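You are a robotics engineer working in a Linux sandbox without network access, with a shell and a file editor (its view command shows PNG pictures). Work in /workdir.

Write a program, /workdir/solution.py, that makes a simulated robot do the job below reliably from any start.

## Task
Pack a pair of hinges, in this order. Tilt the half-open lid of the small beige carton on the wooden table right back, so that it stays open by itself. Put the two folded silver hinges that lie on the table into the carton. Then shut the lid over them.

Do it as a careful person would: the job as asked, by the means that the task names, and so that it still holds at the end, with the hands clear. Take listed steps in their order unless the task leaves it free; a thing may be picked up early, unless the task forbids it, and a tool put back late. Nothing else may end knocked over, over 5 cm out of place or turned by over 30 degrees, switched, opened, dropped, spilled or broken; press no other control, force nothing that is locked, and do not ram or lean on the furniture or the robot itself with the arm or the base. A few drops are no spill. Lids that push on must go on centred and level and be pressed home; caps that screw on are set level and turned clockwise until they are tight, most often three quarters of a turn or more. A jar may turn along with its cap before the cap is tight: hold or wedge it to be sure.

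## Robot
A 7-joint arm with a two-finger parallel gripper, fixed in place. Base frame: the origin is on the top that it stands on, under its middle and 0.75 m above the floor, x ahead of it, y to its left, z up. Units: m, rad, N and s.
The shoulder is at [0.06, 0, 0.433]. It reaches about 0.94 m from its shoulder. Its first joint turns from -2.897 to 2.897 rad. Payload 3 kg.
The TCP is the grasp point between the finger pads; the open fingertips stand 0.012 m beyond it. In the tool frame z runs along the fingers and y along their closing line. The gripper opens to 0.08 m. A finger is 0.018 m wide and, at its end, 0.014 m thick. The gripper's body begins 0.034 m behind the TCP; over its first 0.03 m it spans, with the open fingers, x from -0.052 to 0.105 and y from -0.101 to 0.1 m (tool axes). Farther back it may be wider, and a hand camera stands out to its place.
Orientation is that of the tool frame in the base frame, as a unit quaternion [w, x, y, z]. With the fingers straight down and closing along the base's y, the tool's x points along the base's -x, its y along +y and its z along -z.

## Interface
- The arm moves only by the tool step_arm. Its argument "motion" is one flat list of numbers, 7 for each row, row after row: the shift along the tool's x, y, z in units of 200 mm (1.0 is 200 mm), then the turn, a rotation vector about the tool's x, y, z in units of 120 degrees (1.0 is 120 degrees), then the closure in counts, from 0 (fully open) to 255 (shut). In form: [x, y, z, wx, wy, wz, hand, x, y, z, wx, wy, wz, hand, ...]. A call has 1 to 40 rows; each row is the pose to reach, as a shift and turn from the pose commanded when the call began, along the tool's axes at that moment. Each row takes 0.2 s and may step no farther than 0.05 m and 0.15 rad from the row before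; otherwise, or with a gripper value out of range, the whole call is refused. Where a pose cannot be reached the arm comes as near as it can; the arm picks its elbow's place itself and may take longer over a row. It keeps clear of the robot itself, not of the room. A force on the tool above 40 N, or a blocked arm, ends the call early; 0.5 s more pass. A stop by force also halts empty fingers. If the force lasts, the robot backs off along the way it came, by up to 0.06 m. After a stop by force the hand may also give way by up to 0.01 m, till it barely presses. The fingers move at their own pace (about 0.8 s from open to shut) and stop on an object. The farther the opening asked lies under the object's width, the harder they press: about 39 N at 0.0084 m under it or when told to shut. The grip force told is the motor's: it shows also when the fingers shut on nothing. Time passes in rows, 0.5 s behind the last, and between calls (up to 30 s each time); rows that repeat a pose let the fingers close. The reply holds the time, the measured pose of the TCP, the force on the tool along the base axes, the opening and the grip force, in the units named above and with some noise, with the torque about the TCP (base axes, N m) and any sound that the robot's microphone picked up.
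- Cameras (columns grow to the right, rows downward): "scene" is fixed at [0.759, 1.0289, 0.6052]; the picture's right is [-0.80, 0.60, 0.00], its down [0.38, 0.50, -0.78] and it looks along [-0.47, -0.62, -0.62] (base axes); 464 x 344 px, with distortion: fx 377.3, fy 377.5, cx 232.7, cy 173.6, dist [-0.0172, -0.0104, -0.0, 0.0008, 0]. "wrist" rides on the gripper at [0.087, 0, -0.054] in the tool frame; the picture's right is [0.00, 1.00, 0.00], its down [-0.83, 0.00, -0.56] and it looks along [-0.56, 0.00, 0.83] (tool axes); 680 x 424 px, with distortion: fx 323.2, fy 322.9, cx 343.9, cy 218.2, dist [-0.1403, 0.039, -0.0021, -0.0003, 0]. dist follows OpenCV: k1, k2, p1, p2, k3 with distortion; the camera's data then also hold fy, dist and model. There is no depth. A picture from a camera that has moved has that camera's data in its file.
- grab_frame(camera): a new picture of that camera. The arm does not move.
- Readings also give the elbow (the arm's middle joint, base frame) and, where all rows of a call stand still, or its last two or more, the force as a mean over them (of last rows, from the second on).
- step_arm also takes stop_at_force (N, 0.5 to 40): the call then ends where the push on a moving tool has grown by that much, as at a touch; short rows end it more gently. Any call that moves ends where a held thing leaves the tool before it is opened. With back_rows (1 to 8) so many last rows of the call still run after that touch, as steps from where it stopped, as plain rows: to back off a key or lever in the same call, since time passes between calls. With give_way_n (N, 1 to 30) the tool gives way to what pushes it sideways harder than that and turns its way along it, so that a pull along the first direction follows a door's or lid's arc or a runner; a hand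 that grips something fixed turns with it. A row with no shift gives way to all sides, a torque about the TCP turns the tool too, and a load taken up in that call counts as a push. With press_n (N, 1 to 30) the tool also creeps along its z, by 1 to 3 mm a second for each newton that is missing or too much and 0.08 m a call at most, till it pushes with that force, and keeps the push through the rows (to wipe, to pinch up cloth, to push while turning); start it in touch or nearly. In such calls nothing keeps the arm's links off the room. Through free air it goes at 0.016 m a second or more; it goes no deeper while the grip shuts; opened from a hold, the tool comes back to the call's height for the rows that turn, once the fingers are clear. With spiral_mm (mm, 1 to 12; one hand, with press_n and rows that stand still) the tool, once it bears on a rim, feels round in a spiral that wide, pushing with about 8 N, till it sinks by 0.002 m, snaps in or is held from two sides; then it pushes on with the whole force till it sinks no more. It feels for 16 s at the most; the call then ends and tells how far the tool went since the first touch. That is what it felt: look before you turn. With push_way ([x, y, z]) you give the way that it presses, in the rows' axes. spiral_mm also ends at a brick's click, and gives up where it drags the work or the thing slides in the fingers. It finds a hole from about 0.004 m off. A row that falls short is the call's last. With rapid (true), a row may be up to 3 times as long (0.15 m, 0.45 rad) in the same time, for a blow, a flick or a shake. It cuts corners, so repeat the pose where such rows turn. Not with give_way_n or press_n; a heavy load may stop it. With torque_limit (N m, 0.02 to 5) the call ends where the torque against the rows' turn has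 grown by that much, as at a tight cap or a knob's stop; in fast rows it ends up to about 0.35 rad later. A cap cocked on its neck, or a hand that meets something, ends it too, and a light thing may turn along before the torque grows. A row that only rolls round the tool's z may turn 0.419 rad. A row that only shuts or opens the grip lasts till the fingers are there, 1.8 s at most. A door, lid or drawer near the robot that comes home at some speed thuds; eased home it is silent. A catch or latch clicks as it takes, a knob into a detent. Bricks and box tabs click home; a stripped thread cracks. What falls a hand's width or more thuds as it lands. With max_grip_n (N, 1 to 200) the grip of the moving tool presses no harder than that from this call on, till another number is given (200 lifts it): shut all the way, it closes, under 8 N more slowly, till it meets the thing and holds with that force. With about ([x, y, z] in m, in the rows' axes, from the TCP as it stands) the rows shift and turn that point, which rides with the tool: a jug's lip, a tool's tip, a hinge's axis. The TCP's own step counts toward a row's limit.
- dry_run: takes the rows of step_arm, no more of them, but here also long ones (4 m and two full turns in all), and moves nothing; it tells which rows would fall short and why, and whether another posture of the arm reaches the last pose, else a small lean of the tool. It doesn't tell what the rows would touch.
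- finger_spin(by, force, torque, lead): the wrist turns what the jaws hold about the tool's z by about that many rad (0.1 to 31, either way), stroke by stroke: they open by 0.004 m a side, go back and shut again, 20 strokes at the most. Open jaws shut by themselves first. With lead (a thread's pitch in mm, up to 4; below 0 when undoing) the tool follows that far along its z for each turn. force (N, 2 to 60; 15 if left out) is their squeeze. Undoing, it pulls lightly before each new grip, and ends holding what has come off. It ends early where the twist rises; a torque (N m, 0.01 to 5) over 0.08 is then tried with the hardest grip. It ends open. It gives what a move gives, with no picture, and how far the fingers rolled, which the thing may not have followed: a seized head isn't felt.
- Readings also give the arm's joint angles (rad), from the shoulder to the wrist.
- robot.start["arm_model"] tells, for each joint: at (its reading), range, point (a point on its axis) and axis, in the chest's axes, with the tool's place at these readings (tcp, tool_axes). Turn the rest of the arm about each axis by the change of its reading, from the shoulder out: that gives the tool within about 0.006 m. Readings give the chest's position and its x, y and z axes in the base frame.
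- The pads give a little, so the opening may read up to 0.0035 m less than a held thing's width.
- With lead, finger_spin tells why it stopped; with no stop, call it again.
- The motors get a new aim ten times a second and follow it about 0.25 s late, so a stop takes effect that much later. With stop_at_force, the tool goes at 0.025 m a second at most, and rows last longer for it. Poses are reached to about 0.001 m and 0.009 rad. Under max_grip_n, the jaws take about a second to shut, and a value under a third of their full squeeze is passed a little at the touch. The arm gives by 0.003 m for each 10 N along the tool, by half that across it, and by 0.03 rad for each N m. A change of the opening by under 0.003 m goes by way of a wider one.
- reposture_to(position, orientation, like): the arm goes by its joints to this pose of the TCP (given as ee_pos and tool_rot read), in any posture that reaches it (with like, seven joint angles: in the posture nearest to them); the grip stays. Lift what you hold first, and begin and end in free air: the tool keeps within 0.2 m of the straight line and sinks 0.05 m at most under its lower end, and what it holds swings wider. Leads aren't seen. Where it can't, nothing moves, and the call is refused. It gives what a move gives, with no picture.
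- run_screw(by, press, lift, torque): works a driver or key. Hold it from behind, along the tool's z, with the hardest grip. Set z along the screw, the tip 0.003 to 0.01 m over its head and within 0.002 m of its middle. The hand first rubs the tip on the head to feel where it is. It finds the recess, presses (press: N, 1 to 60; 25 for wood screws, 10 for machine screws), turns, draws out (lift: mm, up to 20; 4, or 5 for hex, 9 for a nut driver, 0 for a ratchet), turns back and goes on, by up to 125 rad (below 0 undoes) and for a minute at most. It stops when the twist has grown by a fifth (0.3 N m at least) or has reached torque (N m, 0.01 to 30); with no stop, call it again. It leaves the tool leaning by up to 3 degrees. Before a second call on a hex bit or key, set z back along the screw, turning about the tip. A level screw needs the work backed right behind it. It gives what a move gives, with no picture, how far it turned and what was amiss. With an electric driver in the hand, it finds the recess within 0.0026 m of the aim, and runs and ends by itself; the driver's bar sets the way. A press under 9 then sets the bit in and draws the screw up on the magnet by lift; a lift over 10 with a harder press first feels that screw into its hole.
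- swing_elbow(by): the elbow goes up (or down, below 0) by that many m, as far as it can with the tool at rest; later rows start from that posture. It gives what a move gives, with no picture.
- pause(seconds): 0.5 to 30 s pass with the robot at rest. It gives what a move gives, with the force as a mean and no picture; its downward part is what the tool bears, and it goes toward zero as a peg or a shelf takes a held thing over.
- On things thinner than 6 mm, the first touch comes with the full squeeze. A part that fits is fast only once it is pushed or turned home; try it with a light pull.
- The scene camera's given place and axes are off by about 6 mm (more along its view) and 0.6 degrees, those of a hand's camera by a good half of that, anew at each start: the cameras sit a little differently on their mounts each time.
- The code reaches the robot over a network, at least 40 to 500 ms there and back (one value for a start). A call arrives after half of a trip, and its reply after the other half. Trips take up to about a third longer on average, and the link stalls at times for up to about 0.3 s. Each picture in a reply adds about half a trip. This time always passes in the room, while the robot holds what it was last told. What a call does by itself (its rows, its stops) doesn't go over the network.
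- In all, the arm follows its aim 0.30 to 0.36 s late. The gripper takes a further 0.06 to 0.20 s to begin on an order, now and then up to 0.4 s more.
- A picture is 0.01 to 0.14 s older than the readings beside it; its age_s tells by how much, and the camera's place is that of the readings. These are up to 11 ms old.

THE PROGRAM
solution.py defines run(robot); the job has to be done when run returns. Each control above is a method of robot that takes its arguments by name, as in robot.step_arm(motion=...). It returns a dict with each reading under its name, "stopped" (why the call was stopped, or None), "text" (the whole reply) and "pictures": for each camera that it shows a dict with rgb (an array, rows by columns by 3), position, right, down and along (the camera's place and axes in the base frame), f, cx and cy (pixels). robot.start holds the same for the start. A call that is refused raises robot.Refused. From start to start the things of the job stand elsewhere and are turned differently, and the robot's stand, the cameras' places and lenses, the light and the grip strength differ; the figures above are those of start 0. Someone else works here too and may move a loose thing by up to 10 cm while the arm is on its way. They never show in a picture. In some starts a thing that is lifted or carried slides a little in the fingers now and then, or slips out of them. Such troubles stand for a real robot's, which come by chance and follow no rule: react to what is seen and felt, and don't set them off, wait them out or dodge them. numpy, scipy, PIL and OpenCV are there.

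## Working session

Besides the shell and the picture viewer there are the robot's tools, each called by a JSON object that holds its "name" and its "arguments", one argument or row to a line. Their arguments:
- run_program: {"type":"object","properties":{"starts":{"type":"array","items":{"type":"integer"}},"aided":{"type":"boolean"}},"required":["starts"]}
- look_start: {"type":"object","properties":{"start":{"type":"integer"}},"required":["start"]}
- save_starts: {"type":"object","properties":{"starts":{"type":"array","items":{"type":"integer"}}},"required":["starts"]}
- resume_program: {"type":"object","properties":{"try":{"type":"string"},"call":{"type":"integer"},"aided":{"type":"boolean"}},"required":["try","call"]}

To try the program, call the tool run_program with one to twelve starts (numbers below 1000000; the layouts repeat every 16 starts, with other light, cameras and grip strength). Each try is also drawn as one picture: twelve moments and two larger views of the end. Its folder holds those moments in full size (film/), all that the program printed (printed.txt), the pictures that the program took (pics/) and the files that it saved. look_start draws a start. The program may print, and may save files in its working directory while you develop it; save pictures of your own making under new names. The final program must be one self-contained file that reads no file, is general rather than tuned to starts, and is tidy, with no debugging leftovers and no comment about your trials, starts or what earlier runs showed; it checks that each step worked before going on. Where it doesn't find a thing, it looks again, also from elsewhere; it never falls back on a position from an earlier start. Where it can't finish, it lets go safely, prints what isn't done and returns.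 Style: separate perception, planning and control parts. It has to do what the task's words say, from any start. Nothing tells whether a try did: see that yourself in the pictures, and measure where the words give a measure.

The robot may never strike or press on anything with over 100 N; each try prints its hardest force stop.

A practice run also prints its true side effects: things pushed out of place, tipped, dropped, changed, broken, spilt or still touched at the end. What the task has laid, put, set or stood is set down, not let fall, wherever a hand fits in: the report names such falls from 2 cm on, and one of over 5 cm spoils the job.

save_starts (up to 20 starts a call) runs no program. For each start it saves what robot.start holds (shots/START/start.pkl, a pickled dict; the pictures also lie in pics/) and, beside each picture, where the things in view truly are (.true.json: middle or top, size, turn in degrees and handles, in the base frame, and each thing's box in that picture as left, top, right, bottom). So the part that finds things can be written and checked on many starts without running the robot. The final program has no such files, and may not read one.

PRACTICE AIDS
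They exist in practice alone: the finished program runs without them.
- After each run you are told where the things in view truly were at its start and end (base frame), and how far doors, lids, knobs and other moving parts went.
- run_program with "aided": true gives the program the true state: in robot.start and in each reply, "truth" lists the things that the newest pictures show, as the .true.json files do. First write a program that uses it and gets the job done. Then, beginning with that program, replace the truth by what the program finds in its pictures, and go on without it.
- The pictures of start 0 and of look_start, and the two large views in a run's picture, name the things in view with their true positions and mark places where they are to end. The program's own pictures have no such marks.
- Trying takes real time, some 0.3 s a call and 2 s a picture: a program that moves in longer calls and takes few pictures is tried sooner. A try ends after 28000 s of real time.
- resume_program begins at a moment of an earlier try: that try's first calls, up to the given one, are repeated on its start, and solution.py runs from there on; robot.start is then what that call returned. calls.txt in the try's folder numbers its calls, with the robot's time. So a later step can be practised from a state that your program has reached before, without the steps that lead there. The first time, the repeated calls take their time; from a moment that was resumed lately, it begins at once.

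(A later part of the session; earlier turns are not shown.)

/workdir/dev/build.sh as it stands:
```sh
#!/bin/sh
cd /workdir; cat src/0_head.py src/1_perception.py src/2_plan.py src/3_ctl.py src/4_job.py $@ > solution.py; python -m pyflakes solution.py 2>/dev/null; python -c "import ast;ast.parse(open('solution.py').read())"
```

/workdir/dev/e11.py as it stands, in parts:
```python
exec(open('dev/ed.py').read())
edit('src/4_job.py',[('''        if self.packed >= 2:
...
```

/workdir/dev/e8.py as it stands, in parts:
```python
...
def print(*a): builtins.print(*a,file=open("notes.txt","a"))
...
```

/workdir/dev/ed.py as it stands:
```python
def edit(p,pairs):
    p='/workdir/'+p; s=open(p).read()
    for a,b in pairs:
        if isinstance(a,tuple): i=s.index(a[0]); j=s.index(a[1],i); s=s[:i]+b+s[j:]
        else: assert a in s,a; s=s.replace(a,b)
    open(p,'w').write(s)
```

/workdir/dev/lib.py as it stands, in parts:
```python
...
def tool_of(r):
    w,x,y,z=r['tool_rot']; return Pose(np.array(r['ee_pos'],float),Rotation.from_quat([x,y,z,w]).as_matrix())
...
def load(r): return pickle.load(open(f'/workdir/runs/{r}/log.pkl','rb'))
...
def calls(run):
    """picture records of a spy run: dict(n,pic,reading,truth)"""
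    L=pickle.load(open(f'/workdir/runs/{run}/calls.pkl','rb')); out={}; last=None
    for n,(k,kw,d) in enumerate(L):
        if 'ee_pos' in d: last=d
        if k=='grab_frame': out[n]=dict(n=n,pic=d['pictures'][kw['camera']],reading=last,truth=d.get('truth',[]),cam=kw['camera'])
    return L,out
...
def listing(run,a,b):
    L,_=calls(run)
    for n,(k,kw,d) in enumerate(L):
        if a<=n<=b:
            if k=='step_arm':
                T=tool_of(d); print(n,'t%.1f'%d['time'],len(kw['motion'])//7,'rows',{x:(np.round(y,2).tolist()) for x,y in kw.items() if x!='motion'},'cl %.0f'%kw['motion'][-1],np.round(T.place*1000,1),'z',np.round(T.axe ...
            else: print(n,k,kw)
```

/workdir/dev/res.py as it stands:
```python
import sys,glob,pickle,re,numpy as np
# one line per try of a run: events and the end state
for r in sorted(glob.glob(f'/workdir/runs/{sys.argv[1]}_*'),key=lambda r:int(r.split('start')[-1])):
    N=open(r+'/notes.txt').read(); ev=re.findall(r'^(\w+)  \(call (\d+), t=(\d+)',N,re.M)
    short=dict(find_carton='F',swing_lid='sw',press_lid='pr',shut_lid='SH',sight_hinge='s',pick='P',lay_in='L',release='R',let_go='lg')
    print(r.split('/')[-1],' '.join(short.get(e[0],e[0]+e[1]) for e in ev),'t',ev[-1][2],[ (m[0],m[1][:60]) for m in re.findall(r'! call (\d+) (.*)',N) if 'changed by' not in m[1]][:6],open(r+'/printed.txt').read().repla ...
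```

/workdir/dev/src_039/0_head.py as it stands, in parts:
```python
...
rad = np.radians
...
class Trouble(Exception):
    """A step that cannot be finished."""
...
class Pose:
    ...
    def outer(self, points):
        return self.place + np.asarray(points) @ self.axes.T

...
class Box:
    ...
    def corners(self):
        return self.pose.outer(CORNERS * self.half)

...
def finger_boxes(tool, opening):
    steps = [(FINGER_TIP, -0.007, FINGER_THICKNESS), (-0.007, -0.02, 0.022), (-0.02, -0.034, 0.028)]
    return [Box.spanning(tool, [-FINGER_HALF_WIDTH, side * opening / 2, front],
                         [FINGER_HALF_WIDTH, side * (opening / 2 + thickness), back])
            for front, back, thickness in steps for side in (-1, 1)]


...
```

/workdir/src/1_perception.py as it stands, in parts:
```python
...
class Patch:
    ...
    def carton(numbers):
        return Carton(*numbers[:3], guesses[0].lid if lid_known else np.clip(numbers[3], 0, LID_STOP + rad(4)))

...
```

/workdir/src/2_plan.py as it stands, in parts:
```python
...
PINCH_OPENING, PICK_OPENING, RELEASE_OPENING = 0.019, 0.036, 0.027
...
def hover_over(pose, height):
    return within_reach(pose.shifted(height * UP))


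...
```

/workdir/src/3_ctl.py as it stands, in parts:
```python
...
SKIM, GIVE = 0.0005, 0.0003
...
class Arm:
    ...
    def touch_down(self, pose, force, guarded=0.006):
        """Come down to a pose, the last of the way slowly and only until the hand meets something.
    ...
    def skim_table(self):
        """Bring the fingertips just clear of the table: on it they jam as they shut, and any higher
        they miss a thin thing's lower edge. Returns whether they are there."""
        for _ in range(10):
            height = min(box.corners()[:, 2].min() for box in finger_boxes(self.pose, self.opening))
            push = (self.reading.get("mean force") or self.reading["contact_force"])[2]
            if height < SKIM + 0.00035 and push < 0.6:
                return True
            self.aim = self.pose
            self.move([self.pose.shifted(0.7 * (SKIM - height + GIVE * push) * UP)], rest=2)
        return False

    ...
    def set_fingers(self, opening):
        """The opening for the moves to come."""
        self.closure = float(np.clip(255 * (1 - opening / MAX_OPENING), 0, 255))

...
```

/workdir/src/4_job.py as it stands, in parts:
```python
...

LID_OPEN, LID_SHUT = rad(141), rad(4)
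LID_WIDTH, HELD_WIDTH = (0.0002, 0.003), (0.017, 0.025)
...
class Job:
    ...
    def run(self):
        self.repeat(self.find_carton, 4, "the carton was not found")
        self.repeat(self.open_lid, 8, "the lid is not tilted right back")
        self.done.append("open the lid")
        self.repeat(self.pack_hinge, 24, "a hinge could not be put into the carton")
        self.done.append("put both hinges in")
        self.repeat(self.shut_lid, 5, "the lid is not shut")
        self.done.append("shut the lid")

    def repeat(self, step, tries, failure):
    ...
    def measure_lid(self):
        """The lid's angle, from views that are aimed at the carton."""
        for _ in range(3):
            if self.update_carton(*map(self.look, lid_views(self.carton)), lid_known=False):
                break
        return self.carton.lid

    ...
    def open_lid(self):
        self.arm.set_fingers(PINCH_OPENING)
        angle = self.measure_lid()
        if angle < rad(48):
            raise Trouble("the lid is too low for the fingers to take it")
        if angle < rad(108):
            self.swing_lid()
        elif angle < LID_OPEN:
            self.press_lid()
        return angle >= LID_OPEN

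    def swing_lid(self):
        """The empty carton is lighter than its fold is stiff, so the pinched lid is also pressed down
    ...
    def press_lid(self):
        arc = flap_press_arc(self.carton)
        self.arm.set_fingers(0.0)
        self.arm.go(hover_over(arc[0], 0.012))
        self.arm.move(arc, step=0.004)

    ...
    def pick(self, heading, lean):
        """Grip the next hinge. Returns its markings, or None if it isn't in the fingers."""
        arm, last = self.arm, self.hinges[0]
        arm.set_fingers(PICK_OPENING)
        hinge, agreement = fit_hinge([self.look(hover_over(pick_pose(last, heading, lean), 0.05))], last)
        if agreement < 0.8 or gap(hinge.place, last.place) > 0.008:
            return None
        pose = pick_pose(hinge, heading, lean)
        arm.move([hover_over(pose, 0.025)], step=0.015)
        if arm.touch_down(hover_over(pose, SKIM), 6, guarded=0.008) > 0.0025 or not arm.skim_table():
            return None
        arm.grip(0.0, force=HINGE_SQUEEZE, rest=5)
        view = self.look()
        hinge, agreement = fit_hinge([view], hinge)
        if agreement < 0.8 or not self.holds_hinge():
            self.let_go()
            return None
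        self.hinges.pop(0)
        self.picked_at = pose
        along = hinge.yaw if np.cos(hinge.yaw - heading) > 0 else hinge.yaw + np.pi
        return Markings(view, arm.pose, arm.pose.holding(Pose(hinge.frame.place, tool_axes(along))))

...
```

```bash
cd /workdir && ls runs/043_start70008; grep -l "passed its limit" runs/*/calls.txt runs/*/notes.txt | head -40; grep -h "passed its limit" runs/*/notes.txt runs/*/calls.txt runs/*/printed.txt| grep -o "limit at [0-9]* N" | sort | uniq -c; cat > dev/t.py <<'E'
exec(open('dev/lib.py').read())
runs=sorted(r.split('/')[1] for r in glob.glob('runs/04[123]*/calls.pkl'))
rows=[]
for r in runs:
    L=pickle.load(open(f'runs/{r}/calls.pkl','rb'))
    last=None
    for n,(k,kw,d) in enumerate(L):
        if kw.get('stop_at_force')==6 and kw['motion'][-1]>100 and kw['motion'][-1]<200:
            h=lambda d:1000*min(b.corners()[:,2].min() for b in finger_boxes(tool_of(d),d['gripper_width']))
            T=tool_of(last); aim=T.outer(np.array(kw['motion'][-7:-4])*0.2); 
            seq=[]; m=n+1
            while L[m][0]=='step_arm' and 'max_grip_n' not in L[m][1]: seq.append('%.1f/%.1f'%(h(L[m][2]),(L[m][2].get('mean force') or L[m][2]['contact_force'])[2])); m+=1
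            print(r,n,'from %.1f'%h(last),'end %.2f'%h(d),'err %.2f'%(1000*(d['ee_pos'][2]-aim[2])),'Fz',d['contact_force'][2],(d['stopped'] or '')[39:55],seq)
        if 'ee_pos' in d: last=d
E
python dev/t.py
```

```text
calls.pkl
calls.txt
film
film.png
notes.txt
pics
printed.txt
solution.py
runs/014_start12/notes.txt
runs/018_start12/notes.txt
runs/020_start1/notes.txt
runs/020_start11/notes.txt
runs/022_start21/notes.txt
runs/024_start32/notes.txt
runs/024_start39/notes.txt
runs/024_start45/notes.txt
runs/024_start48/notes.txt
runs/024_start55/notes.txt
runs/025_start45/notes.txt
runs/027_start11/notes.txt
runs/030_start4/notes.txt
runs/043_start70008/notes.txt
runs/043_start70012/notes.txt
     38 limit at 40 N
      3 limit at 42 N
      2 limit at 44 N
041_start50000 44 from 8.1 end 0.27 err 0.06 Fz 0.2  []
041_start50000 65 from 8.9 end 0.91 err 0.45 Fz 0.1  ['0.8/0.2']
041_start50001 45 from 8.2 end 0.35 err -0.04 Fz -0.6  []
041_start50001 65 from 8.6 end 0.62 err 0.16 Fz -0.5  []
041_start50001 89 from 8.5 end 0.31 err -0.14 Fz 1.5  ['0.3/1.8', '0.4/0.3']
041_start50002 42 from 8.0 end 0.66 err 0.16 Fz 0.3  []
041_start50002 61 from 8.4 end 0.26 err -0.14 Fz -0.1  []
041_start50003 44 from 8.6 end 1.25 err 0.86 Fz -0.6  ['0.4/-0.2']
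041_start50003 67 from 8.1 end 0.20 err -0.24 Fz 0.7  ['0.8/-0.0']
041_start50004 51 from 7.9 end 0.70 err 0.26 Fz -0.3  []
041_start50004 73 from 9.0 end 0.64 err 0.15 Fz 1.4  ['0.2/0.3']
041_start50005 41 from 8.7 end 0.44 err -0.04 Fz 2.0  ['0.3/0.9', '0.3/0.1']
041_start50005 73 from 8.3 end 0.46 err 0.15 Fz -0.1  []
041_start50006 46 from 8.7 end 1.04 err 0.68 Fz -0.4  ['1.0/-0.1', '0.3/0.8', '0.6/-0.2']
041_start50006 79 from 7.7 end 1.01 err 0.52 Fz -0.2  ['0.4/2.6', '0.4/0.2']
041_start50007 41 from 8.8 end 0.43 err 0.16 Fz 0.5  []
041_start50007 60 from 8.6 end 0.13 err -0.12 Fz 1.0  ['0.1/0.5']
041_start50008 45 from 8.3 end 0.71 err 0.25 Fz 0.3  []
041_start50008 67 from 8.9 end 1.55 err 1.06 Fz 1.8  ['0.3/-0.2']
041_start50009 42 from 8.1 end 0.30 err -0.04 Fz 0.2  []
041_start50009 84 from 8.5 end 0.52 err 0.15 Fz -0.2  []
041_start50025 44 from 8.9 end 0.50 err 0.16 Fz 0.4  changed by as m []
041_start50025 73 from 8.6 end 0.90 err 0.58 Fz 0.0  ['1.1/-0.1', '0.5/0.6']
041_start50041 44 from 8.7 end 0.41 err -0.04 Fz -0.5  []
041_start50041 86 from 7.9 end 0.78 err 0.45 Fz 0.2  []
042_start50004 44 from 8.1 end 0.34 err -0.14 Fz 1.0  ['1.3/0.1', '0.2/0.4']
042_start50004 72 from 8.5 end 0.43 err -0.05 Fz 0.0  []
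042_start60004 58 from 8.2 end 0.23 err -0.24 Fz -0.2  changed by as m []
042_start60004 78 from 8.3 end 0.47 err 0.05 Fz -0.5  []
042_start60007 45 from 7.9 end 0.58 err 0.25 Fz -0.3  []
042_start60007 65 from 7.9 end 0.69 err 0.26 Fz 0.8  ['0.7/-0.1']
042_start60010 43 from 8.4 end 0.26 err -0.14 Fz -1.1  []
042_start60010 62 from 8.1 end 0.26 err -0.14 Fz 1.6  ['0.1/0.7', '0.2/0.1']
042_start60011 44 from 7.6 end 0.28 err -0.24 Fz 1.1  ['0.3/0.8', '1.4/-0.1', '1.4/0.1', '0.3/0.5']
042_start60011 68 from 8.8 end 0.67 err 0.36 Fz 0.2  []
042_start60012 44 from 8.4 end 0.84 err 0.36 Fz -0.3  []
042_start60012 62 from 8.8 end 0.27 err -0.24 Fz 0.7  ['0.3/0.3']
042_start60013 43 from 8.2 end 0.81 err 0.36 Fz 0.9  ['0.9/-0.2', '0.9/0.0', '0.3/1.4', '0.3/0.2']
042_start60013 67 from 7.9 end 0.36 err -0.00 Fz 1.5  ['0.3/0.8', '0.3/0.3']
042_start60014 44 from 8.6 end 0.66 err 0.26 Fz 0.1  []
042_start60014 65 from 8.4 end 1.16 err 0.76 Fz -0.9  ['1.2/-0.2', '0.4/0.9', '0.4/2.8', '0.5/0.6']
042_start60015 45 from 8.4 end 0.31 err -0.14 Fz 0.4  []
042_start60015 64 from 8.8 end 0.22 err -0.24 Fz 1.8  ['0.3/0.7', '1.4/0.1', '0.4/0.1']
042_start60020 45 from 8.8 end 0.40 err -0.05 Fz 0.1  []
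042_start60020 66 from 8.0 end 0.21 err -0.24 Fz -0.1  []
042_start60020 100 from 8.3 end 0.19 err -0.22 Fz -0.3  []
042_start60023 42 from 8.8 end 0.87 err 0.38 Fz 0.3  ['0.2/0.7', '1.2/-0.1', '0.3/-0.0']
042_start60023 64 from 8.1 end 0.91 err 0.46 Fz 0.0  ['0.2/0.1']
043_start60028 41 from 8.0 end 0.56 err 0.16 Fz -0.2  []
043_start60028 60 from 8.5 end 0.21 err -0.14 Fz -0.6  []
043_start70000 46 from 8.5 end 0.38 err -0.04 Fz 1.3  ['0.4/1.4', '1.2/0.1', '0.5/0.4']
043_start70000 77 from 7.5 end 1.37 err 0.95 Fz 0.0  ['0.4/0.2']
043_start70001 60 from 8.1 end 0.30 err -0.14 Fz -0.3  []
043_start70001 80 from 8.7 end 1.08 err 0.66 Fz 0.1  ['1.1/0.3', '1.1/0.1', '0.3/0.5']
043_start70002 48 from 8.7 end 0.79 err 0.46 Fz 0.1  []
043_start70002 67 from 8.6 end 0.12 err -0.34 Fz 1.8  changed by as m ['0.1/0.1']
043_start70003 60 from 8.3 end 0.25 err -0.24 Fz 0.2  []
043_start70003 80 from 8.4 end 0.19 err -0.24 Fz 0.6  ['0.3/0.2']
043_start70005 43 from 8.9 end 1.01 err 0.56 Fz 0.1  ['0.4/1.3', '0.4/0.3']
043_start70005 75 from 8.2 end 0.25 err -0.08 Fz -0.4  []
043_start70006 44 from 8.3 end 0.37 err -0.02 Fz 1.4  ['0.1/0.6']
043_start70006 64 from 8.2 end 1.02 err 0.55 Fz 0.2  ['1.0/-0.1', '1.0/-0.3', '0.3/0.9', '0.3/0.7', '0.3/0.2']
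043_start70008 44 from 9.3 end 0.38 err -0.05 Fz 1.4  passed its limi ['1.2/-0.2', '0.2/0.4']
043_start70008 67 from 8.9 end 1.01 err 0.56 Fz 0.0  ['0.2/0.5']
043_start70009 74 from 8.5 end 0.29 err 0.05 Fz -0.1  []
043_start70009 93 from 8.0 end 1.29 err 0.86 Fz -0.7  ['0.4/0.5']
043_start70012 45 from 8.3 end 0.22 err -0.24 Fz -0.2  passed its limi []
043_start70012 66 from 8.3 end 0.33 err -0.14 Fz 1.0  ['0.3/1.4', '0.3/1.1', '1.3/0.0', '0.3/0.2']
043_start70014 42 from 8.6 end 0.47 err 0.06 Fz 0.8  ['0.6/0.0']
043_start70014 62 from 8.2 end 0.39 err 0.06 Fz 1.5  ['0.4/2.0', '0.5/-0.0']
043_start70015 51 from 8.7 end 0.87 err 0.36 Fz -0.1  ['0.5/0.3']
043_start70015 72 from 7.9 end 0.70 err 0.26 Fz -0.1  []
```

```bash
cd /workdir && cat > dev/e.py <<'E'
exec(open('dev/ed.py').read())
edit('src/4_job.py',[
('''LID_OPEN, LID_SHUT = rad(141), rad(4)''','''LID_OPEN, LID_NEARLY_OPEN, LID_SHUT = rad(148), rad(141), rad(4)'''),
('''        self.arm.set_fingers(PINCH_OPENING)
        angle = self.measure_lid()
        if angle < rad(48):
            raise Trouble("the lid is too low for the fingers to take it")
        if angle < rad(108):
            self.swing_lid()
        elif angle < LID_OPEN:
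            self.press_lid()
        return angle >= LID_OPEN
''','''        """Returns True when the lid is at its stop, or near it and no longer yields to a press."""
        self.arm.set_fingers(PINCH_OPENING)
        before, angle = self.carton.lid, self.measure_lid()
        if angle > LID_OPEN or LID_NEARLY_OPEN < angle < before + rad(1):
            return True
        if angle < rad(48):
            raise Trouble("the lid is too low for the fingers to take it")
        if angle < rad(108):
            self.swing_lid()
        else:
            self.press_lid()
        return False
'''),
('self.repeat(self.open_lid, 8,','self.repeat(self.open_lid, 10,'),
('''arm.touch_down(hover_over(pose, SKIM), 6, guarded=0.008) > 0.0025 or''','''arm.touch_down(hover_over(pose, 0.002), 6, guarded=0.007) > 0.002 or''')])
edit('src/3_ctl.py',[('''        for _ in range(10):
            height = min(''','''        for _ in range(12):
            height = min(''')])
E
python dev/e.py && dev/build.sh dev/spy.py
```

```text
(no output)
```

{"name": "run_program", "arguments": {
  "starts": [70000,70008,70012,80001,80004,80005,80007,80009,80010,80011,80013,80014]
}}

```text
start 70000: the program ran to its end; ended at 232 s after 104 calls; force stops 0; side effects: none; picture: runs/044_start70000/film.png
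truly, at the start (base frame, m): carton lid middle [0.431, 0.347, 0.045], turned to 65.0 degrees (shut 0.0, open 150.0); butt hinge middle [0.605, 0.628, 0.003], turned -40.0 degrees; hinge carton top [0.424, 0.354, 0.001], turned -135.0 degrees; butt hinge middle [0.376, 0.435, 0.003], turned -101.0 degrees; hinge carton middle [0.424, 0.354, 0.014], turned -135.0 degrees; twin electrodes middle [0.561, 0.005, 0.135], slid to -0.0 (shut 0.0, open 0.031); hinge leaf middle [0.377, 0.437, 0.005], turned to 180.0 degrees (shut 180.0, open 0.0); welding shuttle middle [0.507, 0.002, 0.028], slid to 0.0 (shut 0.0, open 0.105); bench welder main switch middle [0.479, -0.149, 0.106], turned to 0.0 degrees (shut 0.0, open 90.0)
truly, at the end (base frame, m): carton lid middle [0.418, 0.36, 0.027], turned to -0.0 degrees (shut 0.0, open 150.0); hinge carton top [0.419, 0.358, 0.001], turned -135.0 degrees; hinge carton middle [0.419, 0.358, 0.014], turned -135.0 degrees; twin electrodes middle [0.561, 0.005, 0.135], slid to -0.0 (shut 0.0, open 0.031); welding shuttle middle [0.507, 0.002, 0.028], slid to 0.0 (shut 0.0, open 0.105)
truly, parts that move: carton lid turns from 0 (shut) to 150 (open) degrees: 65 at the start, -0 to 150 on the way, -0 at the end; twin electrodes slides from 0 (shut) to 31 (open) mm: -0 at the start, -0 to -0 on the way, -0 at the end; hinge leaf turns from 180 (shut) to 0 (open) degrees: 180 at the start, 180 to 180 on the way, 180 at the end; welding shuttle slides from 0 (shut) to 105 (open) mm: 0 at the start, 0 to 0 on the way, 0 at the end; bench welder main switch turns from 0 (shut) to 90 (open) degrees: 0 at the start, 0 to 0 on the way, 0 at the end; hinge leaf turns from 180 (shut) to 0 (open) degrees: 180 at the start, 180 to 180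 on the way, 180 at the end; hinge leaf turns from 180 (shut) to 0 (open) degrees: 180 at the start, 180 to 180 on the way, 180 at the end; hinge leaf turns from 180 (shut) to 0 (open) degrees: 180 at the start, 180 to 180 on the way, 180 at the end
Both hinges are in the carton and its lid is shut.

start 70008: the program ran to its end; ended at 222 s after 95 calls; force stops 0; side effects: none; picture: runs/044_start70008/film.png
truly, at the start (base frame, m): carton lid middle [0.466, 0.383, 0.045], turned to 65.0 degrees (shut 0.0, open 150.0); butt hinge middle [0.588, 0.647, 0.003], turned 132.0 degrees; hinge carton top [0.46, 0.389, 0.001], turned -135.0 degrees; butt hinge middle [0.293, 0.221, 0.003], turned 99.0 degrees; hinge leaf middle [0.293, 0.219, 0.005], turned to 180.0 degrees (shut 180.0, open 0.0); hinge carton middle [0.46, 0.389, 0.014], turned -135.0 degrees
truly, at the end (base frame, m): carton lid middle [0.451, 0.397, 0.027], turned to -0.0 degrees (shut 0.0, open 150.0); hinge carton top [0.452, 0.395, 0.001], turned -134.0 degrees; hinge carton middle [0.452, 0.395, 0.014], turned -134.0 degrees; welding shuttle middle [0.543, 0.037, 0.028], slid to 0.0 (shut 0.0, open 0.105)
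truly, parts that move: carton lid turns from 0 (shut) to 150 (open) degrees: 65 at the start, -0 to 150 on the way, -0 at the end; hinge leaf turns from 180 (shut) to 0 (open) degrees: 180 at the start, 178.4 to 180 on the way, 178.4 at the end; twin electrodes slides from 0 (shut) to 31 (open) mm: -0 at the start, -0 to -0 on the way, -0 at the end; hinge leaf turns from 180 (shut) to 0 (open) degrees: 180 at the start, 180 to 180 on the way, 180 at the end; hinge leaf turns from 180 (shut) to 0 (open) degrees: 180 at the start, 180 to 180 on the way, 180 at the end; welding shuttle slides from 0 (shut) to 105 (open) mm: 0 at the start, 0 to 0 on the way, 0 at the end; hinge leaf turns from 180 (shut) to 0 (open) degrees: 173.3 at the start, 173.2 to 173.3 on the way, 173.2 at the end; hinge leaf turns from 180 (shut) to 0 (open) degrees: 173.1 at the start, 173.1 to 173.1 on the way, 173.1 at the end
Both hinges are in the carton and its lid is shut.

start 70012: the program ran to its end; ended at 233 s after 113 calls; force stops 0; side effects: none; picture: runs/044_start70012/film.png
truly, at the start (base frame, m): carton lid middle [0.55, -0.059, 0.045], turned to 65.0 degrees (shut 0.0, open 150.0); butt hinge middle [0.742, -0.14, 0.003], turned 163.0 degrees; hinge carton top [0.55, -0.05, 0.001], turned 180.0 degrees; butt hinge middle [0.3, 0.01, 0.003], turned 134.0 degrees; hinge carton middle [0.55, -0.05, 0.014], turned 180.0 degrees; hinge leaf middle [0.301, 0.009, 0.005], turned to 180.0 degrees (shut 180.0, open 0.0); hinge leaf middle [0.743, -0.14, 0.005], turned to 180.0 degrees (shut 180.0, open 0.0)
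truly, at the end (base frame, m): carton lid middle [0.551, -0.044, 0.027], turned to -0.0 degrees (shut 0.0, open 150.0); hinge carton top [0.551, -0.046, 0.001], turned -179.0 degrees; hinge carton middle [0.551, -0.046, 0.014], turned -179.0 degrees; twin electrodes middle [0.4, -0.393, 0.135], slid to -0.0 (shut 0.0, open 0.031); welding shuttle middle [0.36, -0.357, 0.028], slid to 0.0 (shut 0.0, open 0.105)
truly, parts that move: carton lid turns from 0 (shut) to 150 (open) degrees: 65 at the start, -0 to 150 on the way, -0 at the end; hinge leaf turns from 180 (shut) to 0 (open) degrees: 180 at the start, 180 to 180 on the way, 180 at the end; hinge leaf turns from 180 (shut) to 0 (open) degrees: 180 at the start, 180 to 180 on the way, 180 at the end; twin electrodes slides from 0 (shut) to 31 (open) mm: -0 at the start, -0 to -0 on the way, -0 at the end; welding shuttle slides from 0 (shut) to 105 (open) mm: 0 at the start, 0 to 0 on the way, 0 at the end; hinge leaf turns from 180 (shut) to 0 (open) degrees: 180 at the start, 179.8 to 180 on the way, 179.8 at the end; hinge leaf turns from 180 (shut) to 0 (open) degrees: 179.9 at the start, 179.9 to 179.9 on the way, 179.9 at the end; hinge leaf turns from 180 (shut) to 0 (open) degrees: 179.9 at the start, 179.9 to 179.9 on the way, 179.9 at the end
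Both hinges are in the carton and its lid is shut.

start 80001: the program ran to its end; ended at 222 s after 95 calls; force stops 0; side effects: none; picture: runs/044_start80001/film.png
truly, at the start (base frame, m): carton lid middle [0.395, 0.312, 0.045], turned to 65.0 degrees (shut 0.0, open 150.0); butt hinge middle [0.561, 0.489, 0.003], turned 66.0 degrees; hinge carton top [0.389, 0.318, 0.001], turned -135.0 degrees; butt hinge middle [0.27, 0.301, 0.003], turned 125.0 degrees; hinge leaf middle [0.271, 0.299, 0.005], turned to 180.0 degrees (shut 180.0, open 0.0); hinge carton middle [0.389, 0.318, 0.014], turned -135.0 degrees; hinge leaf middle [0.56, 0.487, 0.005], turned to 180.0 degrees (shut 180.0, open 0.0)
truly, at the end (base frame, m): carton lid middle [0.386, 0.323, 0.027], turned to -0.0 degrees (shut 0.0, open 150.0); hinge carton top [0.387, 0.321, 0.001], turned -135.0 degrees; hinge carton middle [0.387, 0.321, 0.014], turned -135.0 degrees; welding shuttle middle [0.472, -0.033, 0.028], slid to 0.0 (shut 0.0, open 0.105)
truly, parts that move: carton lid turns from 0 (shut) to 150 (open) degrees: 65 at the start, -0 to 150 on the way, -0 at the end; hinge leaf turns from 180 (shut) to 0 (open) degrees: 180 at the start, 180 to 180 on the way, 180 at the end; hinge leaf turns from 180 (shut) to 0 (open) degrees: 180 at the start, 180 to 180 on the way, 180 at the end; twin electrodes slides from 0 (shut) to 31 (open) mm: -0 at the start, -0 to -0 on the way, -0 at the end; welding shuttle slides from 0 (shut) to 105 (open) mm: 0 at the start, 0 to 0 on the way, 0 at the end; hinge leaf turns from 180 (shut) to 0 (open) degrees: 180 at the start, 180 to 180 on the way, 180 at the end; hinge leaf turns from 180 (shut) to 0 (open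) degrees: 180 at the start, 180 to 180 on the way, 180 at the end; hinge leaf turns from 180 (shut) to 0 (open) degrees: 180 at the start, 180 to 180 on the way, 180 at the end
Both hinges are in the carton and its lid is shut.

start 80004: the program ran to its end; ended at 208 s after 92 calls; force stops 0; side effects: none; picture: runs/044_start80004/film.png
truly, at the start (base frame, m): carton lid middle [0.431, 0.347, 0.045], turned to 65.0 degrees (shut 0.0, open 150.0); butt hinge middle [0.506, 0.396, 0.003], turned -115.0 degrees; hinge carton top [0.424, 0.354, 0.001], turned -135.0 degrees; butt hinge middle [0.28, 0.111, 0.003], turned 45.0 degrees; hinge carton middle [0.424, 0.354, 0.014], turned -135.0 degrees; hinge leaf middle [0.279, 0.11, 0.005], turned to 180.0 degrees (shut 180.0, open 0.0); hinge leaf middle [0.507, 0.397, 0.005], turned to 180.0 degrees (shut 180.0, open 0.0)
truly, at the end (base frame, m): carton lid middle [0.416, 0.361, 0.027], turned to -0.0 degrees (shut 0.0, open 150.0); hinge carton top [0.418, 0.36, 0.001], turned -135.0 degrees; hinge carton middle [0.418, 0.36, 0.014], turned -135.0 degrees; twin electrodes middle [0.561, 0.005, 0.135], slid to -0.0 (shut 0.0, open 0.031); welding shuttle middle [0.507, 0.002, 0.028], slid to 0.0 (shut 0.0, open 0.105)
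truly, parts that move: carton lid turns from 0 (shut) to 150 (open) degrees: 65 at the start, -0 to 150 on the way, -0 at the end; hinge leaf turns from 180 (shut) to 0 (open) degrees: 180 at the start, 180 to 180 on the way, 180 at the end; hinge leaf turns from 180 (shut) to 0 (open) degrees: 180 at the start, 180 to 180 on the way, 180 at the end; twin electrodes slides from 0 (shut) to 31 (open) mm: -0 at the start, -0 to -0 on the way, -0 at the end; welding shuttle slides from 0 (shut) to 105 (open) mm: 0 at the start, 0 to 0 on the way, 0 at the end; hinge leaf turns from 180 (shut) to 0 (open) degrees: 179.7 at the start, 179.7 to 179.7 on the way, 179.7 at the end; hinge leaf turns from 180 (shut) to 0 (open) degrees: 179.8 at the start, 179.8 to 179.8 on the way, 179.8 at the end; hinge leaf turns from 180 (shut) to 0 (open) degrees: 179.8 at the start, 179.8 to 179.8 on the way, 179.8 at the end
Both hinges are in the carton and its lid is shut.

start 80005: the program ran to its end; ended at 266 s after 106 calls; force stops 0; side effects: none; picture: runs/044_start80005/film.png
truly, at the start (base frame, m): carton lid middle [0.431, 0.347, 0.045], turned to 65.0 degrees (shut 0.0, open 150.0); butt hinge middle [0.476, 0.49, 0.003], turned -125.0 degrees; hinge carton top [0.424, 0.354, 0.001], turned -135.0 degrees; butt hinge middle [0.488, 0.308, 0.003], turned -37.0 degrees; hinge carton middle [0.424, 0.354, 0.014], turned -135.0 degrees; hinge leaf middle [0.477, 0.492, 0.005], turned to 180.0 degrees (shut 180.0, open 0.0)
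truly, at the end (base frame, m): carton lid middle [0.42, 0.36, 0.027], turned to -0.0 degrees (shut 0.0, open 150.0); hinge carton top [0.421, 0.358, 0.001], turned -135.0 degrees; hinge carton middle [0.421, 0.358, 0.014], turned -135.0 degrees; welding shuttle middle [0.507, 0.002, 0.028], slid to 0.0 (shut 0.0, open 0.105)
truly, parts that move: carton lid turns from 0 (shut) to 150 (open) degrees: 65 at the start, -0 to 150 on the way, -0 at the end; hinge leaf turns from 180 (shut) to 0 (open) degrees: 180 at the start, 180 to 180 on the way, 180 at the end; twin electrodes slides from 0 (shut) to 31 (open) mm: -0 at the start, -0 to -0 on the way, -0 at the end; hinge leaf turns from 180 (shut) to 0 (open) degrees: 180 at the start, 180 to 180 on the way, 180 at the end; hinge leaf turns from 180 (shut) to 0 (open) degrees: 180 at the start, 180 to 180 on the way, 180 at the end; welding shuttle slides from 0 (shut) to 105 (open) mm: 0 at the start, 0 to 0 on the way, 0 at the end; hinge leaf turns from 180 (shut) to 0 (open) degrees: 180 at the start, 180 to 180 on the way, 180 at the end; hinge leaf turns from 180 (shut) to 0 (open) degrees: 175.6 at the start, 175.6 to 175.6 on the way, 175.6 at the end
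Both hinges are in the carton and its lid is shut.

start 80007: the program ran to its end; ended at 229 s after 92 calls; force stops 0; side effects: none; picture: runs/044_start80007/film.png
truly, at the start (base frame, m): carton lid middle [0.431, 0.347, 0.045], turned to 65.0 degrees (shut 0.0, open 150.0); butt hinge middle [0.364, 0.392, 0.003], turned 32.0 degrees; hinge carton top [0.424, 0.354, 0.001], turned -135.0 degrees; butt hinge middle [0.191, 0.277, 0.003], turned 35.0 degrees; hinge leaf middle [0.363, 0.392, 0.005], turned to 180.0 degrees (shut 180.0, open 0.0); hinge carton middle [0.424, 0.354, 0.014], turned -135.0 degrees; hinge leaf middle [0.19, 0.276, 0.005], turned to 180.0 degrees (shut 180.0, open 0.0)
truly, at the end (base frame, m): carton lid middle [0.417, 0.361, 0.027], turned to -0.0 degrees (shut 0.0, open 150.0); hinge carton top [0.419, 0.36, 0.001], turned -134.0 degrees; hinge carton middle [0.419, 0.36, 0.014], turned -134.0 degrees; welding shuttle middle [0.507, 0.002, 0.028], slid to 0.0 (shut 0.0, open 0.105)
truly, parts that move: carton lid turns from 0 (shut) to 150 (open) degrees: 65 at the start, -0 to 150 on the way, -0 at the end; hinge leaf turns from 180 (shut) to 0 (open) degrees: 180 at the start, 180 to 180 on the way, 180 at the end; hinge leaf turns from 180 (shut) to 0 (open) degrees: 180 at the start, 180 to 180 on the way, 180 at the end; twin electrodes slides from 0 (shut) to 31 (open) mm: -0 at the start, -0 to -0 on the way, -0 at the end; welding shuttle slides from 0 (shut) to 105 (open) mm: 0 at the start, 0 to 0 on the way, 0 at the end; hinge leaf turns from 180 (shut) to 0 (open) degrees: 180 at the start, 180 to 180 on the way, 180 at the end; hinge leaf turns from 180 (shut) to 0 (open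) degrees: 180 at the start, 180 to 180 on the way, 180 at the end; hinge leaf turns from 180 (shut) to 0 (open) degrees: 179.9 at the start, 179.9 to 179.9 on the way, 179.9 at the end
Both hinges are in the carton and its lid is shut.

start 80009: the program ran to its end; ended at 266 s after 117 calls; force stops 0; side effects: none; picture: runs/044_start80009/film.png
truly, at the start (base frame, m): carton lid middle [0.572, 0.489, 0.045], turned to 65.0 degrees (shut 0.0, open 150.0); butt hinge middle [0.65, 0.57, 0.003], turned 72.0 degrees; hinge carton top [0.566, 0.495, 0.001], turned -135.0 degrees; butt hinge middle [0.224, 0.311, 0.003], turned 56.0 degrees; hinge leaf middle [0.223, 0.309, 0.005], turned to 180.0 degrees (shut 180.0, open 0.0); twin electrodes middle [0.702, 0.147, 0.135], slid to -0.0 (shut 0.0, open 0.031); welding shuttle middle [0.649, 0.143, 0.028], slid to 0.0 (shut 0.0, open 0.105); hinge carton middle [0.566, 0.495, 0.014], turned -135.0 degrees; steel flap blank middle [0.46, 0.0, 0.001], turned -114.0 degrees; bench welder main switch middle [0.62, -0.007, 0.106], turned to 0.0 degrees (shut 0.0, open 90.0); bench welder heat dial middle [0.572, -0.056, 0.106], turned to 0.0 degrees (shut -50.0, open 50.0); steel flap blank middle [0.366, -0.047, 0.001], turned -148.0 degrees; hinge leaf middle [0.649, 0.568, 0.005], turned to 180.0 degrees (shut 180.0, open 0.0)
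truly, at the end (base frame, m): carton lid middle [0.567, 0.46, 0.037], turned to 150.0 degrees (shut 0.0, open 150.0); butt hinge middle [0.614, 0.58, 0.003], turned 84.0 degrees; hinge carton top [0.542, 0.484, 0.001], turned -134.0 degrees; butt hinge middle [0.54, 0.483, 0.004], turned 134.0 degrees; hinge leaf middle [0.614, 0.58, 0.009], turned to 152.2 degrees (shut 180.0, open 0.0); hinge carton middle [0.542, 0.484, 0.014], turned -134.0 degrees; hinge leaf middle [0.542, 0.482, 0.006], turned to 180.0 degrees (shut 180.0, open 0.0); twin electrodes middle [0.702, 0.147, 0.135], slid to -0.0 (shut 0.0, open 0.031)
truly, parts that move: carton lid turns from 0 (shut) to 150 (open) degrees: 65 at the start, 65 to 150 on the way, 150 at the end; hinge leaf turns from 180 (shut) to 0 (open) degrees: 180 at the start, 180 to 180 on the way, 180 at the end; twin electrodes slides from 0 (shut) to 31 (open) mm: -0 at the start, -0 to -0 on the way, -0 at the end; welding shuttle slides from 0 (shut) to 105 (open) mm: 0 at the start, 0 to 0 on the way, 0 at the end; bench welder main switch turns from 0 (shut) to 90 (open) degrees: 0 at the start, 0 to 0 on the way, 0 at the end; bench welder heat dial turns from -50 (shut) to 50 (open) degrees: 0 at the start, 0 to 0 on the way, 0 at the end; hinge leaf turns from 180 (shut) to 0 (open) degrees: 180 at the start, 180 to 180 on the way, 180 at the end; hinge leaf turns from 180 (shut) to 0 (open) degrees: 180 at the start, 180 to 180 on the way, 180 at the end
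Trying again: stopped in row 5: the held thing left the tool; the commanded pose is now the measured one
Stopped: it is out of the arm's reach.
Not done: put both hinges in, shut the lid.

start 80010: the program ran to its end; ended at 217 s after 98 calls; force stops 0; side effects: none; picture: runs/044_start80010/film.png
truly, at the start (base frame, m): carton lid middle [0.395, 0.312, 0.045], turned to 65.0 degrees (shut 0.0, open 150.0); butt hinge middle [0.3, 0.428, 0.003], turned -57.0 degrees; hinge carton top [0.389, 0.318, 0.001], turned -135.0 degrees; butt hinge middle [0.28, 0.264, 0.003], turned 37.0 degrees; hinge leaf middle [0.299, 0.43, 0.005], turned to 180.0 degrees (shut 180.0, open 0.0); hinge carton middle [0.389, 0.318, 0.014], turned -135.0 degrees; hinge leaf middle [0.278, 0.263, 0.005], turned to 180.0 degrees (shut 180.0, open 0.0)
truly, at the end (base frame, m): carton lid middle [0.384, 0.325, 0.027], turned to -0.0 degrees (shut 0.0, open 150.0); hinge carton top [0.385, 0.323, 0.001], turned -135.0 degrees; hinge carton middle [0.385, 0.323, 0.014], turned -135.0 degrees; welding shuttle middle [0.472, -0.033, 0.028], slid to 0.0 (shut 0.0, open 0.105)
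truly, parts that move: carton lid turns from 0 (shut) to 150 (open) degrees: 65 at the start, -0 to 148.3 on the way, -0 at the end; hinge leaf turns from 180 (shut) to 0 (open) degrees: 180 at the start, 180 to 180 on the way, 180 at the end; hinge leaf turns from 180 (shut) to 0 (open) degrees: 180 at the start, 180 to 180 on the way, 180 at the end; twin electrodes slides from 0 (shut) to 31 (open) mm: -0 at the start, -0 to -0 on the way, -0 at the end; welding shuttle slides from 0 (shut) to 105 (open) mm: 0 at the start, 0 to 0 on the way, 0 at the end; hinge leaf turns from 180 (shut) to 0 (open) degrees: 180 at the start, 180 to 180 on the way, 180 at the end; hinge leaf turns from 180 (shut) to 0 (open) degrees: 180 at the start, 180 to 180 on the way, 180 at the end; hinge leaf turns from 180 (shut) to 0 (open) degrees: 179.9 at the start, 179.9 to 179.9 on the way, 179.9 at the end
Both hinges are in the carton and its lid is shut.

start 80011: the program ran to its end; ended at 219 s after 96 calls; force stops 0; side effects: none; picture: runs/044_start80011/film.png
truly, at the start (base frame, m): carton lid middle [0.431, 0.347, 0.045], turned to 65.0 degrees (shut 0.0, open 150.0); butt hinge middle [0.657, 0.472, 0.003], turned -47.0 degrees; hinge carton top [0.424, 0.354, 0.001], turned -135.0 degrees; butt hinge middle [0.371, 0.418, 0.003], turned 177.0 degrees
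truly, at the end (base frame, m): carton lid middle [0.419, 0.36, 0.027], turned to -0.0 degrees (shut 0.0, open 150.0); hinge carton top [0.42, 0.358, 0.001], turned -135.0 degrees; hinge carton middle [0.42, 0.358, 0.014], turned -135.0 degrees; twin electrodes middle [0.561, 0.005, 0.135], slid to -0.0 (shut 0.0, open 0.031); welding shuttle middle [0.507, 0.002, 0.028], slid to 0.0 (shut 0.0, open 0.105)
truly, parts that move: carton lid turns from 0 (shut) to 150 (open) degrees: 65 at the start, -0 to 150 on the way, -0 at the end; hinge leaf turns from 180 (shut) to 0 (open) degrees: 180 at the start, 180 to 180 on the way, 180 at the end; hinge leaf turns from 180 (shut) to 0 (open) degrees: 180 at the start, 180 to 180 on the way, 180 at the end; twin electrodes slides from 0 (shut) to 31 (open) mm: -0 at the start, -0 to -0 on the way, -0 at the end; welding shuttle slides from 0 (shut) to 105 (open) mm: 0 at the start, 0 to 0 on the way, 0 at the end; hinge leaf turns from 180 (shut) to 0 (open) degrees: 180 at the start, 180 to 180 on the way, 180 at the end; hinge leaf turns from 180 (shut) to 0 (open) degrees: 180 at the start, 180 to 180 on the way, 180 at the end; hinge leaf turns from 180 (shut) to 0 (open) degrees: 180 at the start, 180 to 180 on the way, 180 at the end
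Both hinges are in the carton and its lid is shut.

start 80013: the program ran to its end; ended at 209 s after 94 calls; force stops 0; side effects: none; picture: runs/044_start80013/film.png
truly, at the start (base frame, m): carton lid middle [0.431, 0.347, 0.045], turned to 65.0 degrees (shut 0.0, open 150.0); butt hinge middle [0.602, 0.493, 0.003], turned -2.0 degrees; hinge carton top [0.424, 0.354, 0.001], turned -135.0 degrees; butt hinge middle [0.375, 0.407, 0.003], turned 109.0 degrees; hinge carton middle [0.424, 0.354, 0.014], turned -135.0 degrees; hinge leaf middle [0.376, 0.406, 0.005], turned to 180.0 degrees (shut 180.0, open 0.0); twin electrodes middle [0.561, 0.005, 0.135], slid to -0.0 (shut 0.0, open 0.031); hinge leaf middle [0.6, 0.493, 0.005], turned to 180.0 degrees (shut 180.0, open 0.0); welding shuttle middle [0.507, 0.002, 0.028], slid to 0.0 (shut 0.0, open 0.105)
truly, at the end (base frame, m): carton lid middle [0.418, 0.361, 0.027], turned to -0.0 degrees (shut 0.0, open 150.0); hinge carton top [0.419, 0.359, 0.001], turned -135.0 degrees; hinge carton middle [0.419, 0.359, 0.014], turned -135.0 degrees; twin electrodes middle [0.561, 0.005, 0.135], slid to -0.0 (shut 0.0, open 0.031); welding shuttle middle [0.507, 0.002, 0.028], slid to 0.0 (shut 0.0, open 0.105)
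truly, parts that move: carton lid turns from 0 (shut) to 150 (open) degrees: 65 at the start, -0 to 150 on the way, -0 at the end; hinge leaf turns from 180 (shut) to 0 (open) degrees: 180 at the start, 180 to 180 on the way, 180 at the end; twin electrodes slides from 0 (shut) to 31 (open) mm: -0 at the start, -0 to -0 on the way, -0 at the end; hinge leaf turns from 180 (shut) to 0 (open) degrees: 180 at the start, 180 to 180 on the way, 180 at the end; welding shuttle slides from 0 (shut) to 105 (open) mm: 0 at the start, 0 to 0 on the way, 0 at the end; hinge leaf turns from 180 (shut) to 0 (open) degrees: 180 at the start, 180 to 180 on the way, 180 at the end; hinge leaf turns from 180 (shut) to 0 (open) degrees: 179.9 at the start, 179.9 to 179.9 on the way, 179.9 at the end; hinge leaf turns from 180 (shut) to 0 (open) degrees: 180 at the start, 180 to 180 on the way, 180 at the end
Both hinges are in the carton and its lid is shut.

start 80014: the program ran to its end; ended at 228 s after 100 calls; force stops 0; side effects: none; picture: runs/044_start80014/film.png
truly, at the start (base frame, m): carton lid middle [0.395, 0.312, 0.045], turned to 65.0 degrees (shut 0.0, open 150.0); butt hinge middle [0.474, 0.501, 0.003], turned 9.0 degrees; hinge carton top [0.389, 0.318, 0.001], turned -135.0 degrees; butt hinge middle [0.335, 0.179, 0.003], turned -145.0 degrees; twin electrodes middle [0.525, -0.03, 0.135], slid to -0.0 (shut 0.0, open 0.031); bench welder main switch middle [0.443, -0.184, 0.106], turned to 0.0 degrees (shut 0.0, open 90.0); bench welder weld button middle [0.438, -0.283, 0.211], slid to -0.0 (shut 0.0, open 0.005); bench welder heat dial middle [0.395, -0.232, 0.106], turned to 0.0 degrees (shut -50.0, open 50.0); welding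 shuttle middle [0.472, -0.033, 0.028], slid to 0.0 (shut 0.0, open 0.105); bench welder counter reset button middle [0.348, -0.282, 0.107], slid to -0.0 (shut 0.0, open 0.003); steel flap blank middle [0.283, -0.177, 0.001], turned -114.0 degrees; hinge leaf middle [0.336, 0.18, 0.005], turned to 180.0 degrees (shut 180.0, open 0.0); steel flap blank middle [0.19, -0.223, 0.001], turned -148.0 degrees
truly, at the end (base frame, m): carton lid middle [0.384, 0.323, 0.027], turned to -0.0 degrees (shut 0.0, open 150.0); hinge carton top [0.386, 0.321, 0.001], turned -135.0 degrees; hinge carton middle [0.386, 0.321, 0.014], turned -135.0 degrees; welding shuttle middle [0.472, -0.033, 0.028], slid to 0.0 (shut 0.0, open 0.105)
truly, parts that move: carton lid turns from 0 (shut) to 150 (open) degrees: 65 at the start, -0 to 150 on the way, -0 at the end; twin electrodes slides from 0 (shut) to 31 (open) mm: -0 at the start, -0 to -0 on the way, -0 at the end; bench welder main switch turns from 0 (shut) to 90 (open) degrees: 0 at the start, 0 to 0 on the way, 0 at the end; bench welder weld button slides from 0 (shut) to 5 (open) mm: -0 at the start, -0 to -0 on the way, -0 at the end; bench welder heat dial turns from -50 (shut) to 50 (open) degrees: 0 at the start, 0 to 0 on the way, 0 at the end; welding shuttle slides from 0 (shut) to 105 (open) mm: 0 at the start, 0 to 0 on the way, 0 at the end; bench welder counter reset button slides from 0 (shut) to 3 (open) mm: -0 at the start, -0 to -0 on the way, -0 at the end; hinge leaf turns from 180 (shut) to 0 (open) degrees: 180 at the start, 180 to 180 on the way, 180 at the end
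Both hinges are in the carton and its lid is shut.
```

```bash
cd /workdir && python dev/res.py 044; sed -n 10,200p runs/044_start80009/notes.txt; python - <<'E'
exec(open('dev/lib.py').read())
listing('044_start80009',88,120)
E
```

```text
044_start70000 F sw pr s P L R s P L R SH SH lg t 226 [] OK 
044_start70008 F sw pr s P L R s P L R SH SH lg t 216 [] OK 
044_start70012 F sw sw pr s P L R s P L R SH SH lg t 228 [] OK 
044_start80001 F sw pr s P L R s P L R SH SH lg t 215 [] OK 
044_start80004 F sw pr s P L R s P L R SH SH lg t 202 [] OK 
044_start80005 F sw pr s P L R s drag59 s P L R SH SH lg t 259 [] OK 
044_start80007 F sw pr s P L R s P L R SH SH lg t 222 [] OK 
044_start80009 F sw pr s P L R s drag71 make_room73 s drag83 s P L lg s fold114 lg t 259 [('103', 'stopped in row 5: the held thing left the tool; the commande')] Trying again: stopped in row 5: the held thing left the tool; the commanded pose is now the measured one Stopped: it is out of the arm's reach. Not done: put both hinges in, shut the lid. 
044_start80010 F sw pr s P L R s P L R SH SH lg t 210 [('62', 'reposture_to [1.576, 0.07, -0.541, 2.74, -0.661, 0.625, -0.5')] OK 
044_start80011 F sw pr s P L R s P L R SH SH lg t 212 [] OK 
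044_start80013 F sw pr s P L R s P L R SH SH lg t 203 [] OK 
044_start80014 F sw pr s P L R s P L R SH SH lg t 221 [] OK 
    carton_in C(0.5587,0.5017,45.9,lid 152.2)
sight_hinge  (call 36, t=86)
    carton_in None
pick  (call 38, t=92)
    touch_down 0.000361
    skim_table True
lay_in  (call 48, t=111)
    follow [P(0.0255,0.0006,0.0135 p6) 0.764]
    carton_in C(0.5580,0.5018,44.9,lid 150.0)
    touch_down 0.0004
    follow [P(0.0013,0.0008,0.0123 p-1) 0.561]
    carton_in C(0.5582,0.5014,45.2,lid 150.0)
    follow [P(0.0248,0.0008,0.0143 p6) 0.776]
    carton_in C(0.5581,0.5021,44.9,lid 150.0)
    touch_down 0.000977
    follow [P(0.0016,0.0011,0.0124 p-1) 0.554]
    carton_in C(0.5580,0.5014,45.3,lid 150.0)
    follow [P(0.0255,0.0008,0.0161 p9) 0.751]
    carton_in C(0.5579,0.5020,44.7,lid 150.0)
    touch_down 0.00043
    follow [P(0.0225,0.0009,0.0189 p4) 0.466]
    carton_in C(0.5580,0.5013,45.1,lid 150.0)
release  (call 65, t=154)
    carton_in C(0.5588,0.5016,45.5,lid 150.0)
    steel_on [0.00144 0]
sight_hinge  (call 69, t=161)
    carton_in C(0.5596,0.5012,45.6,lid 150.0)
drag  (call 71, t=167)
make_room  (call 73, t=170)
    carton_in C(0.5586,0.5013,45.6,lid 150.0)
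    touch_down 1.95e-05
sight_hinge  (call 81, t=195)
    carton_in C(0.5426,0.4843,45.6,lid 150.0)
drag  (call 83, t=198)
      ! call 88 stopped in row 5: the force on the tool changed by as much as was aske [0.3, 0.3, 0.8]
    touch_down 0.00107
sight_hinge  (call 90, t=217)
    carton_in C(0.5421,0.4844,45.8,lid 150.0)
pick  (call 92, t=220)
    touch_down 4.55e-05
    skim_table True
lay_in  (call 102, t=234)
      ! call 103 stopped in row 5: the held thing left the tool; the commanded pose is  [0.1, -1.1, 0.4]
let_go  (call 103, t=236)
sight_hinge  (call 105, t=240)
    carton_in C(0.5418,0.4847,45.4,lid 150.0)
    inspect H(0.6134,0.5807,174.7 gape 32 roof 0)
fold  (call 114, t=259)
let_go  (call 114, t=259)
88 t210.0 5 rows {'stop_at_force': 3} cl 255 [652.7 571.8  19.7] z [ 0.27  0.23 -0.93] F [0.3, 0.3, 0.8] w 0.0001 26.5 stopped in row 5: the force on the tool 
89 t215.2 22 rows {'press_n': 4, 'push_way': [-0.36, -0.0, 0.93]} cl 255 [628.7 574.2  19.9] z [ 0.28  0.23 -0.93] F [1.6, 1.8, 3.5] w 0.0001 27.0 
90 t216.8 4 rows {} cl 255 [620.3 566.3  45. ] z [ 0.28  0.23 -0.93] F [-0.5, 0.4, 0.3] w 0.0001 27.0 
91 t220.4 14 rows {} cl 140 [615.2 574.8 191.2] z [ 0.4  -0.13 -0.91] F [-1.3, -0.3, -0.3] w 0.0361 0.0 
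92 grab_frame {'camera': 'wrist'}
93 t222.8 6 rows {} cl 140 [591.6 581.7  62.4] z [ 0.33 -0.11 -0.94] F [0.2, 1.3, -0.1] w 0.0361 0.1 
94 grab_frame {'camera': 'wrist'}
95 t224.4 3 rows {} cl 140 [592.7 581.4  39.7] z [ 0.33 -0.11 -0.94] F [-0.5, 0.1, 0.3] w 0.0361 0.0 
96 t225.8 3 rows {} cl 140 [593.2 583.2  23.5] z [ 0.33 -0.11 -0.94] F [-0.1, 0.2, -0.1] w 0.0361 0.1 
97 t227.0 2 rows {} cl 140 [593.4 582.   24.5] z [ 0.33 -0.11 -0.94] F [0.1, -0.4, -0.5] w 0.0361 0.1 
98 t228.2 2 rows {} cl 140 [592.5 582.6  24.1] z [ 0.33 -0.11 -0.94] F [0.1, 0.7, 0.0] w 0.0361 0.1 
99 t229.8 4 rows {'stop_at_force': 6} cl 140 [592.6 583.6  16.4] z [ 0.32 -0.11 -0.94] F [1.0, 0.4, 0.6] w 0.0361 0.0 
100 t231.2 3 rows {} cl 140 [592.4 583.8  15.2] z [ 0.32 -0.11 -0.94] F [1.2, 0.1, -1.3] w 0.0361 0.1 
101 t234.2 6 rows {'max_grip_n': 14} cl 255 [592.5 583.9  15.3] z [ 0.32 -0.11 -0.94] F [-0.8, 0.4, 0.3] w 0.021 12.7 
102 grab_frame {'camera': 'wrist'}
103 t236.3 18 rows {} cl 255 [579.5 584.5  38.7] z [ 0.25 -0.09 -0.96] F [0.1, -1.1, 0.4] w 0.0027 0.0 stopped in row 5: the held thing left th
104 t238.6 4 rows {'max_grip_n': 200} cl 208 [579.4 584.5  39. ] z [ 0.26 -0.09 -0.96] F [0.0, 0.2, 0.7] w 0.0148 0.0 
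105 t240.3 5 rows {'max_grip_n': 200} cl 208 [580.  584.5  91. ] z [ 0.26 -0.09 -0.96] F [-0.3, 1.1, 0.7] w 0.0148 0.1 
106 t246.4 24 rows {} cl 140 [586.3 554.  177.1] z [-0.25  0.11 -0.96] F [0.0, 0.7, -0.5] w 0.036 0.0 
107 t248.2 5 rows {} cl 140 [587.  549.9 187.4] z [-0.31  0.13 -0.94] F [-1.4, 0.6, 0.1] w 0.036 0.0 
108 grab_frame {'camera': 'wrist'}
109 t251.6 11 rows {} cl 140 [597.8 586.8  94.5] z [ 0.06  0.07 -1.  ] F [0.2, -0.3, 0.3] w 0.036 0.0 
110 grab_frame {'camera': 'wrist'}
111 t256.0 17 rows {} cl 140 [599.2 562.6  95.1] z [-0. -0. -1.] F [0.9, -0.1, -0.5] w 0.036 0.1 
112 grab_frame {'camera': 'wrist'}
113 t259.2 11 rows {} cl 140 [589.7 572.7  95. ] z [-0.  0. -1.] F [-0.1, 0.1, -0.3] w 0.036 0.0 
114 grab_frame {'camera': 'wrist'}
115 t262.6 4 rows {'max_grip_n': 200} cl 102 [589.8 572.6  94.9] z [-0.  0. -1.] F [0.1, -0.1, -0.1] w 0.0482 0.1 
116 t263.9 3 rows {'max_grip_n': 200} cl 102 [589.4 572.5 115. ] z [-0.  0. -1.] F [0.4, 0.7, -1.0] w 0.0482 0.1 
117 t265.5 4 rows {} cl 102 [589.1 572.1 196.8] z [-0.  0. -1.] F [0.1, 0.3, -0.1] w 0.0482 0.0 
```

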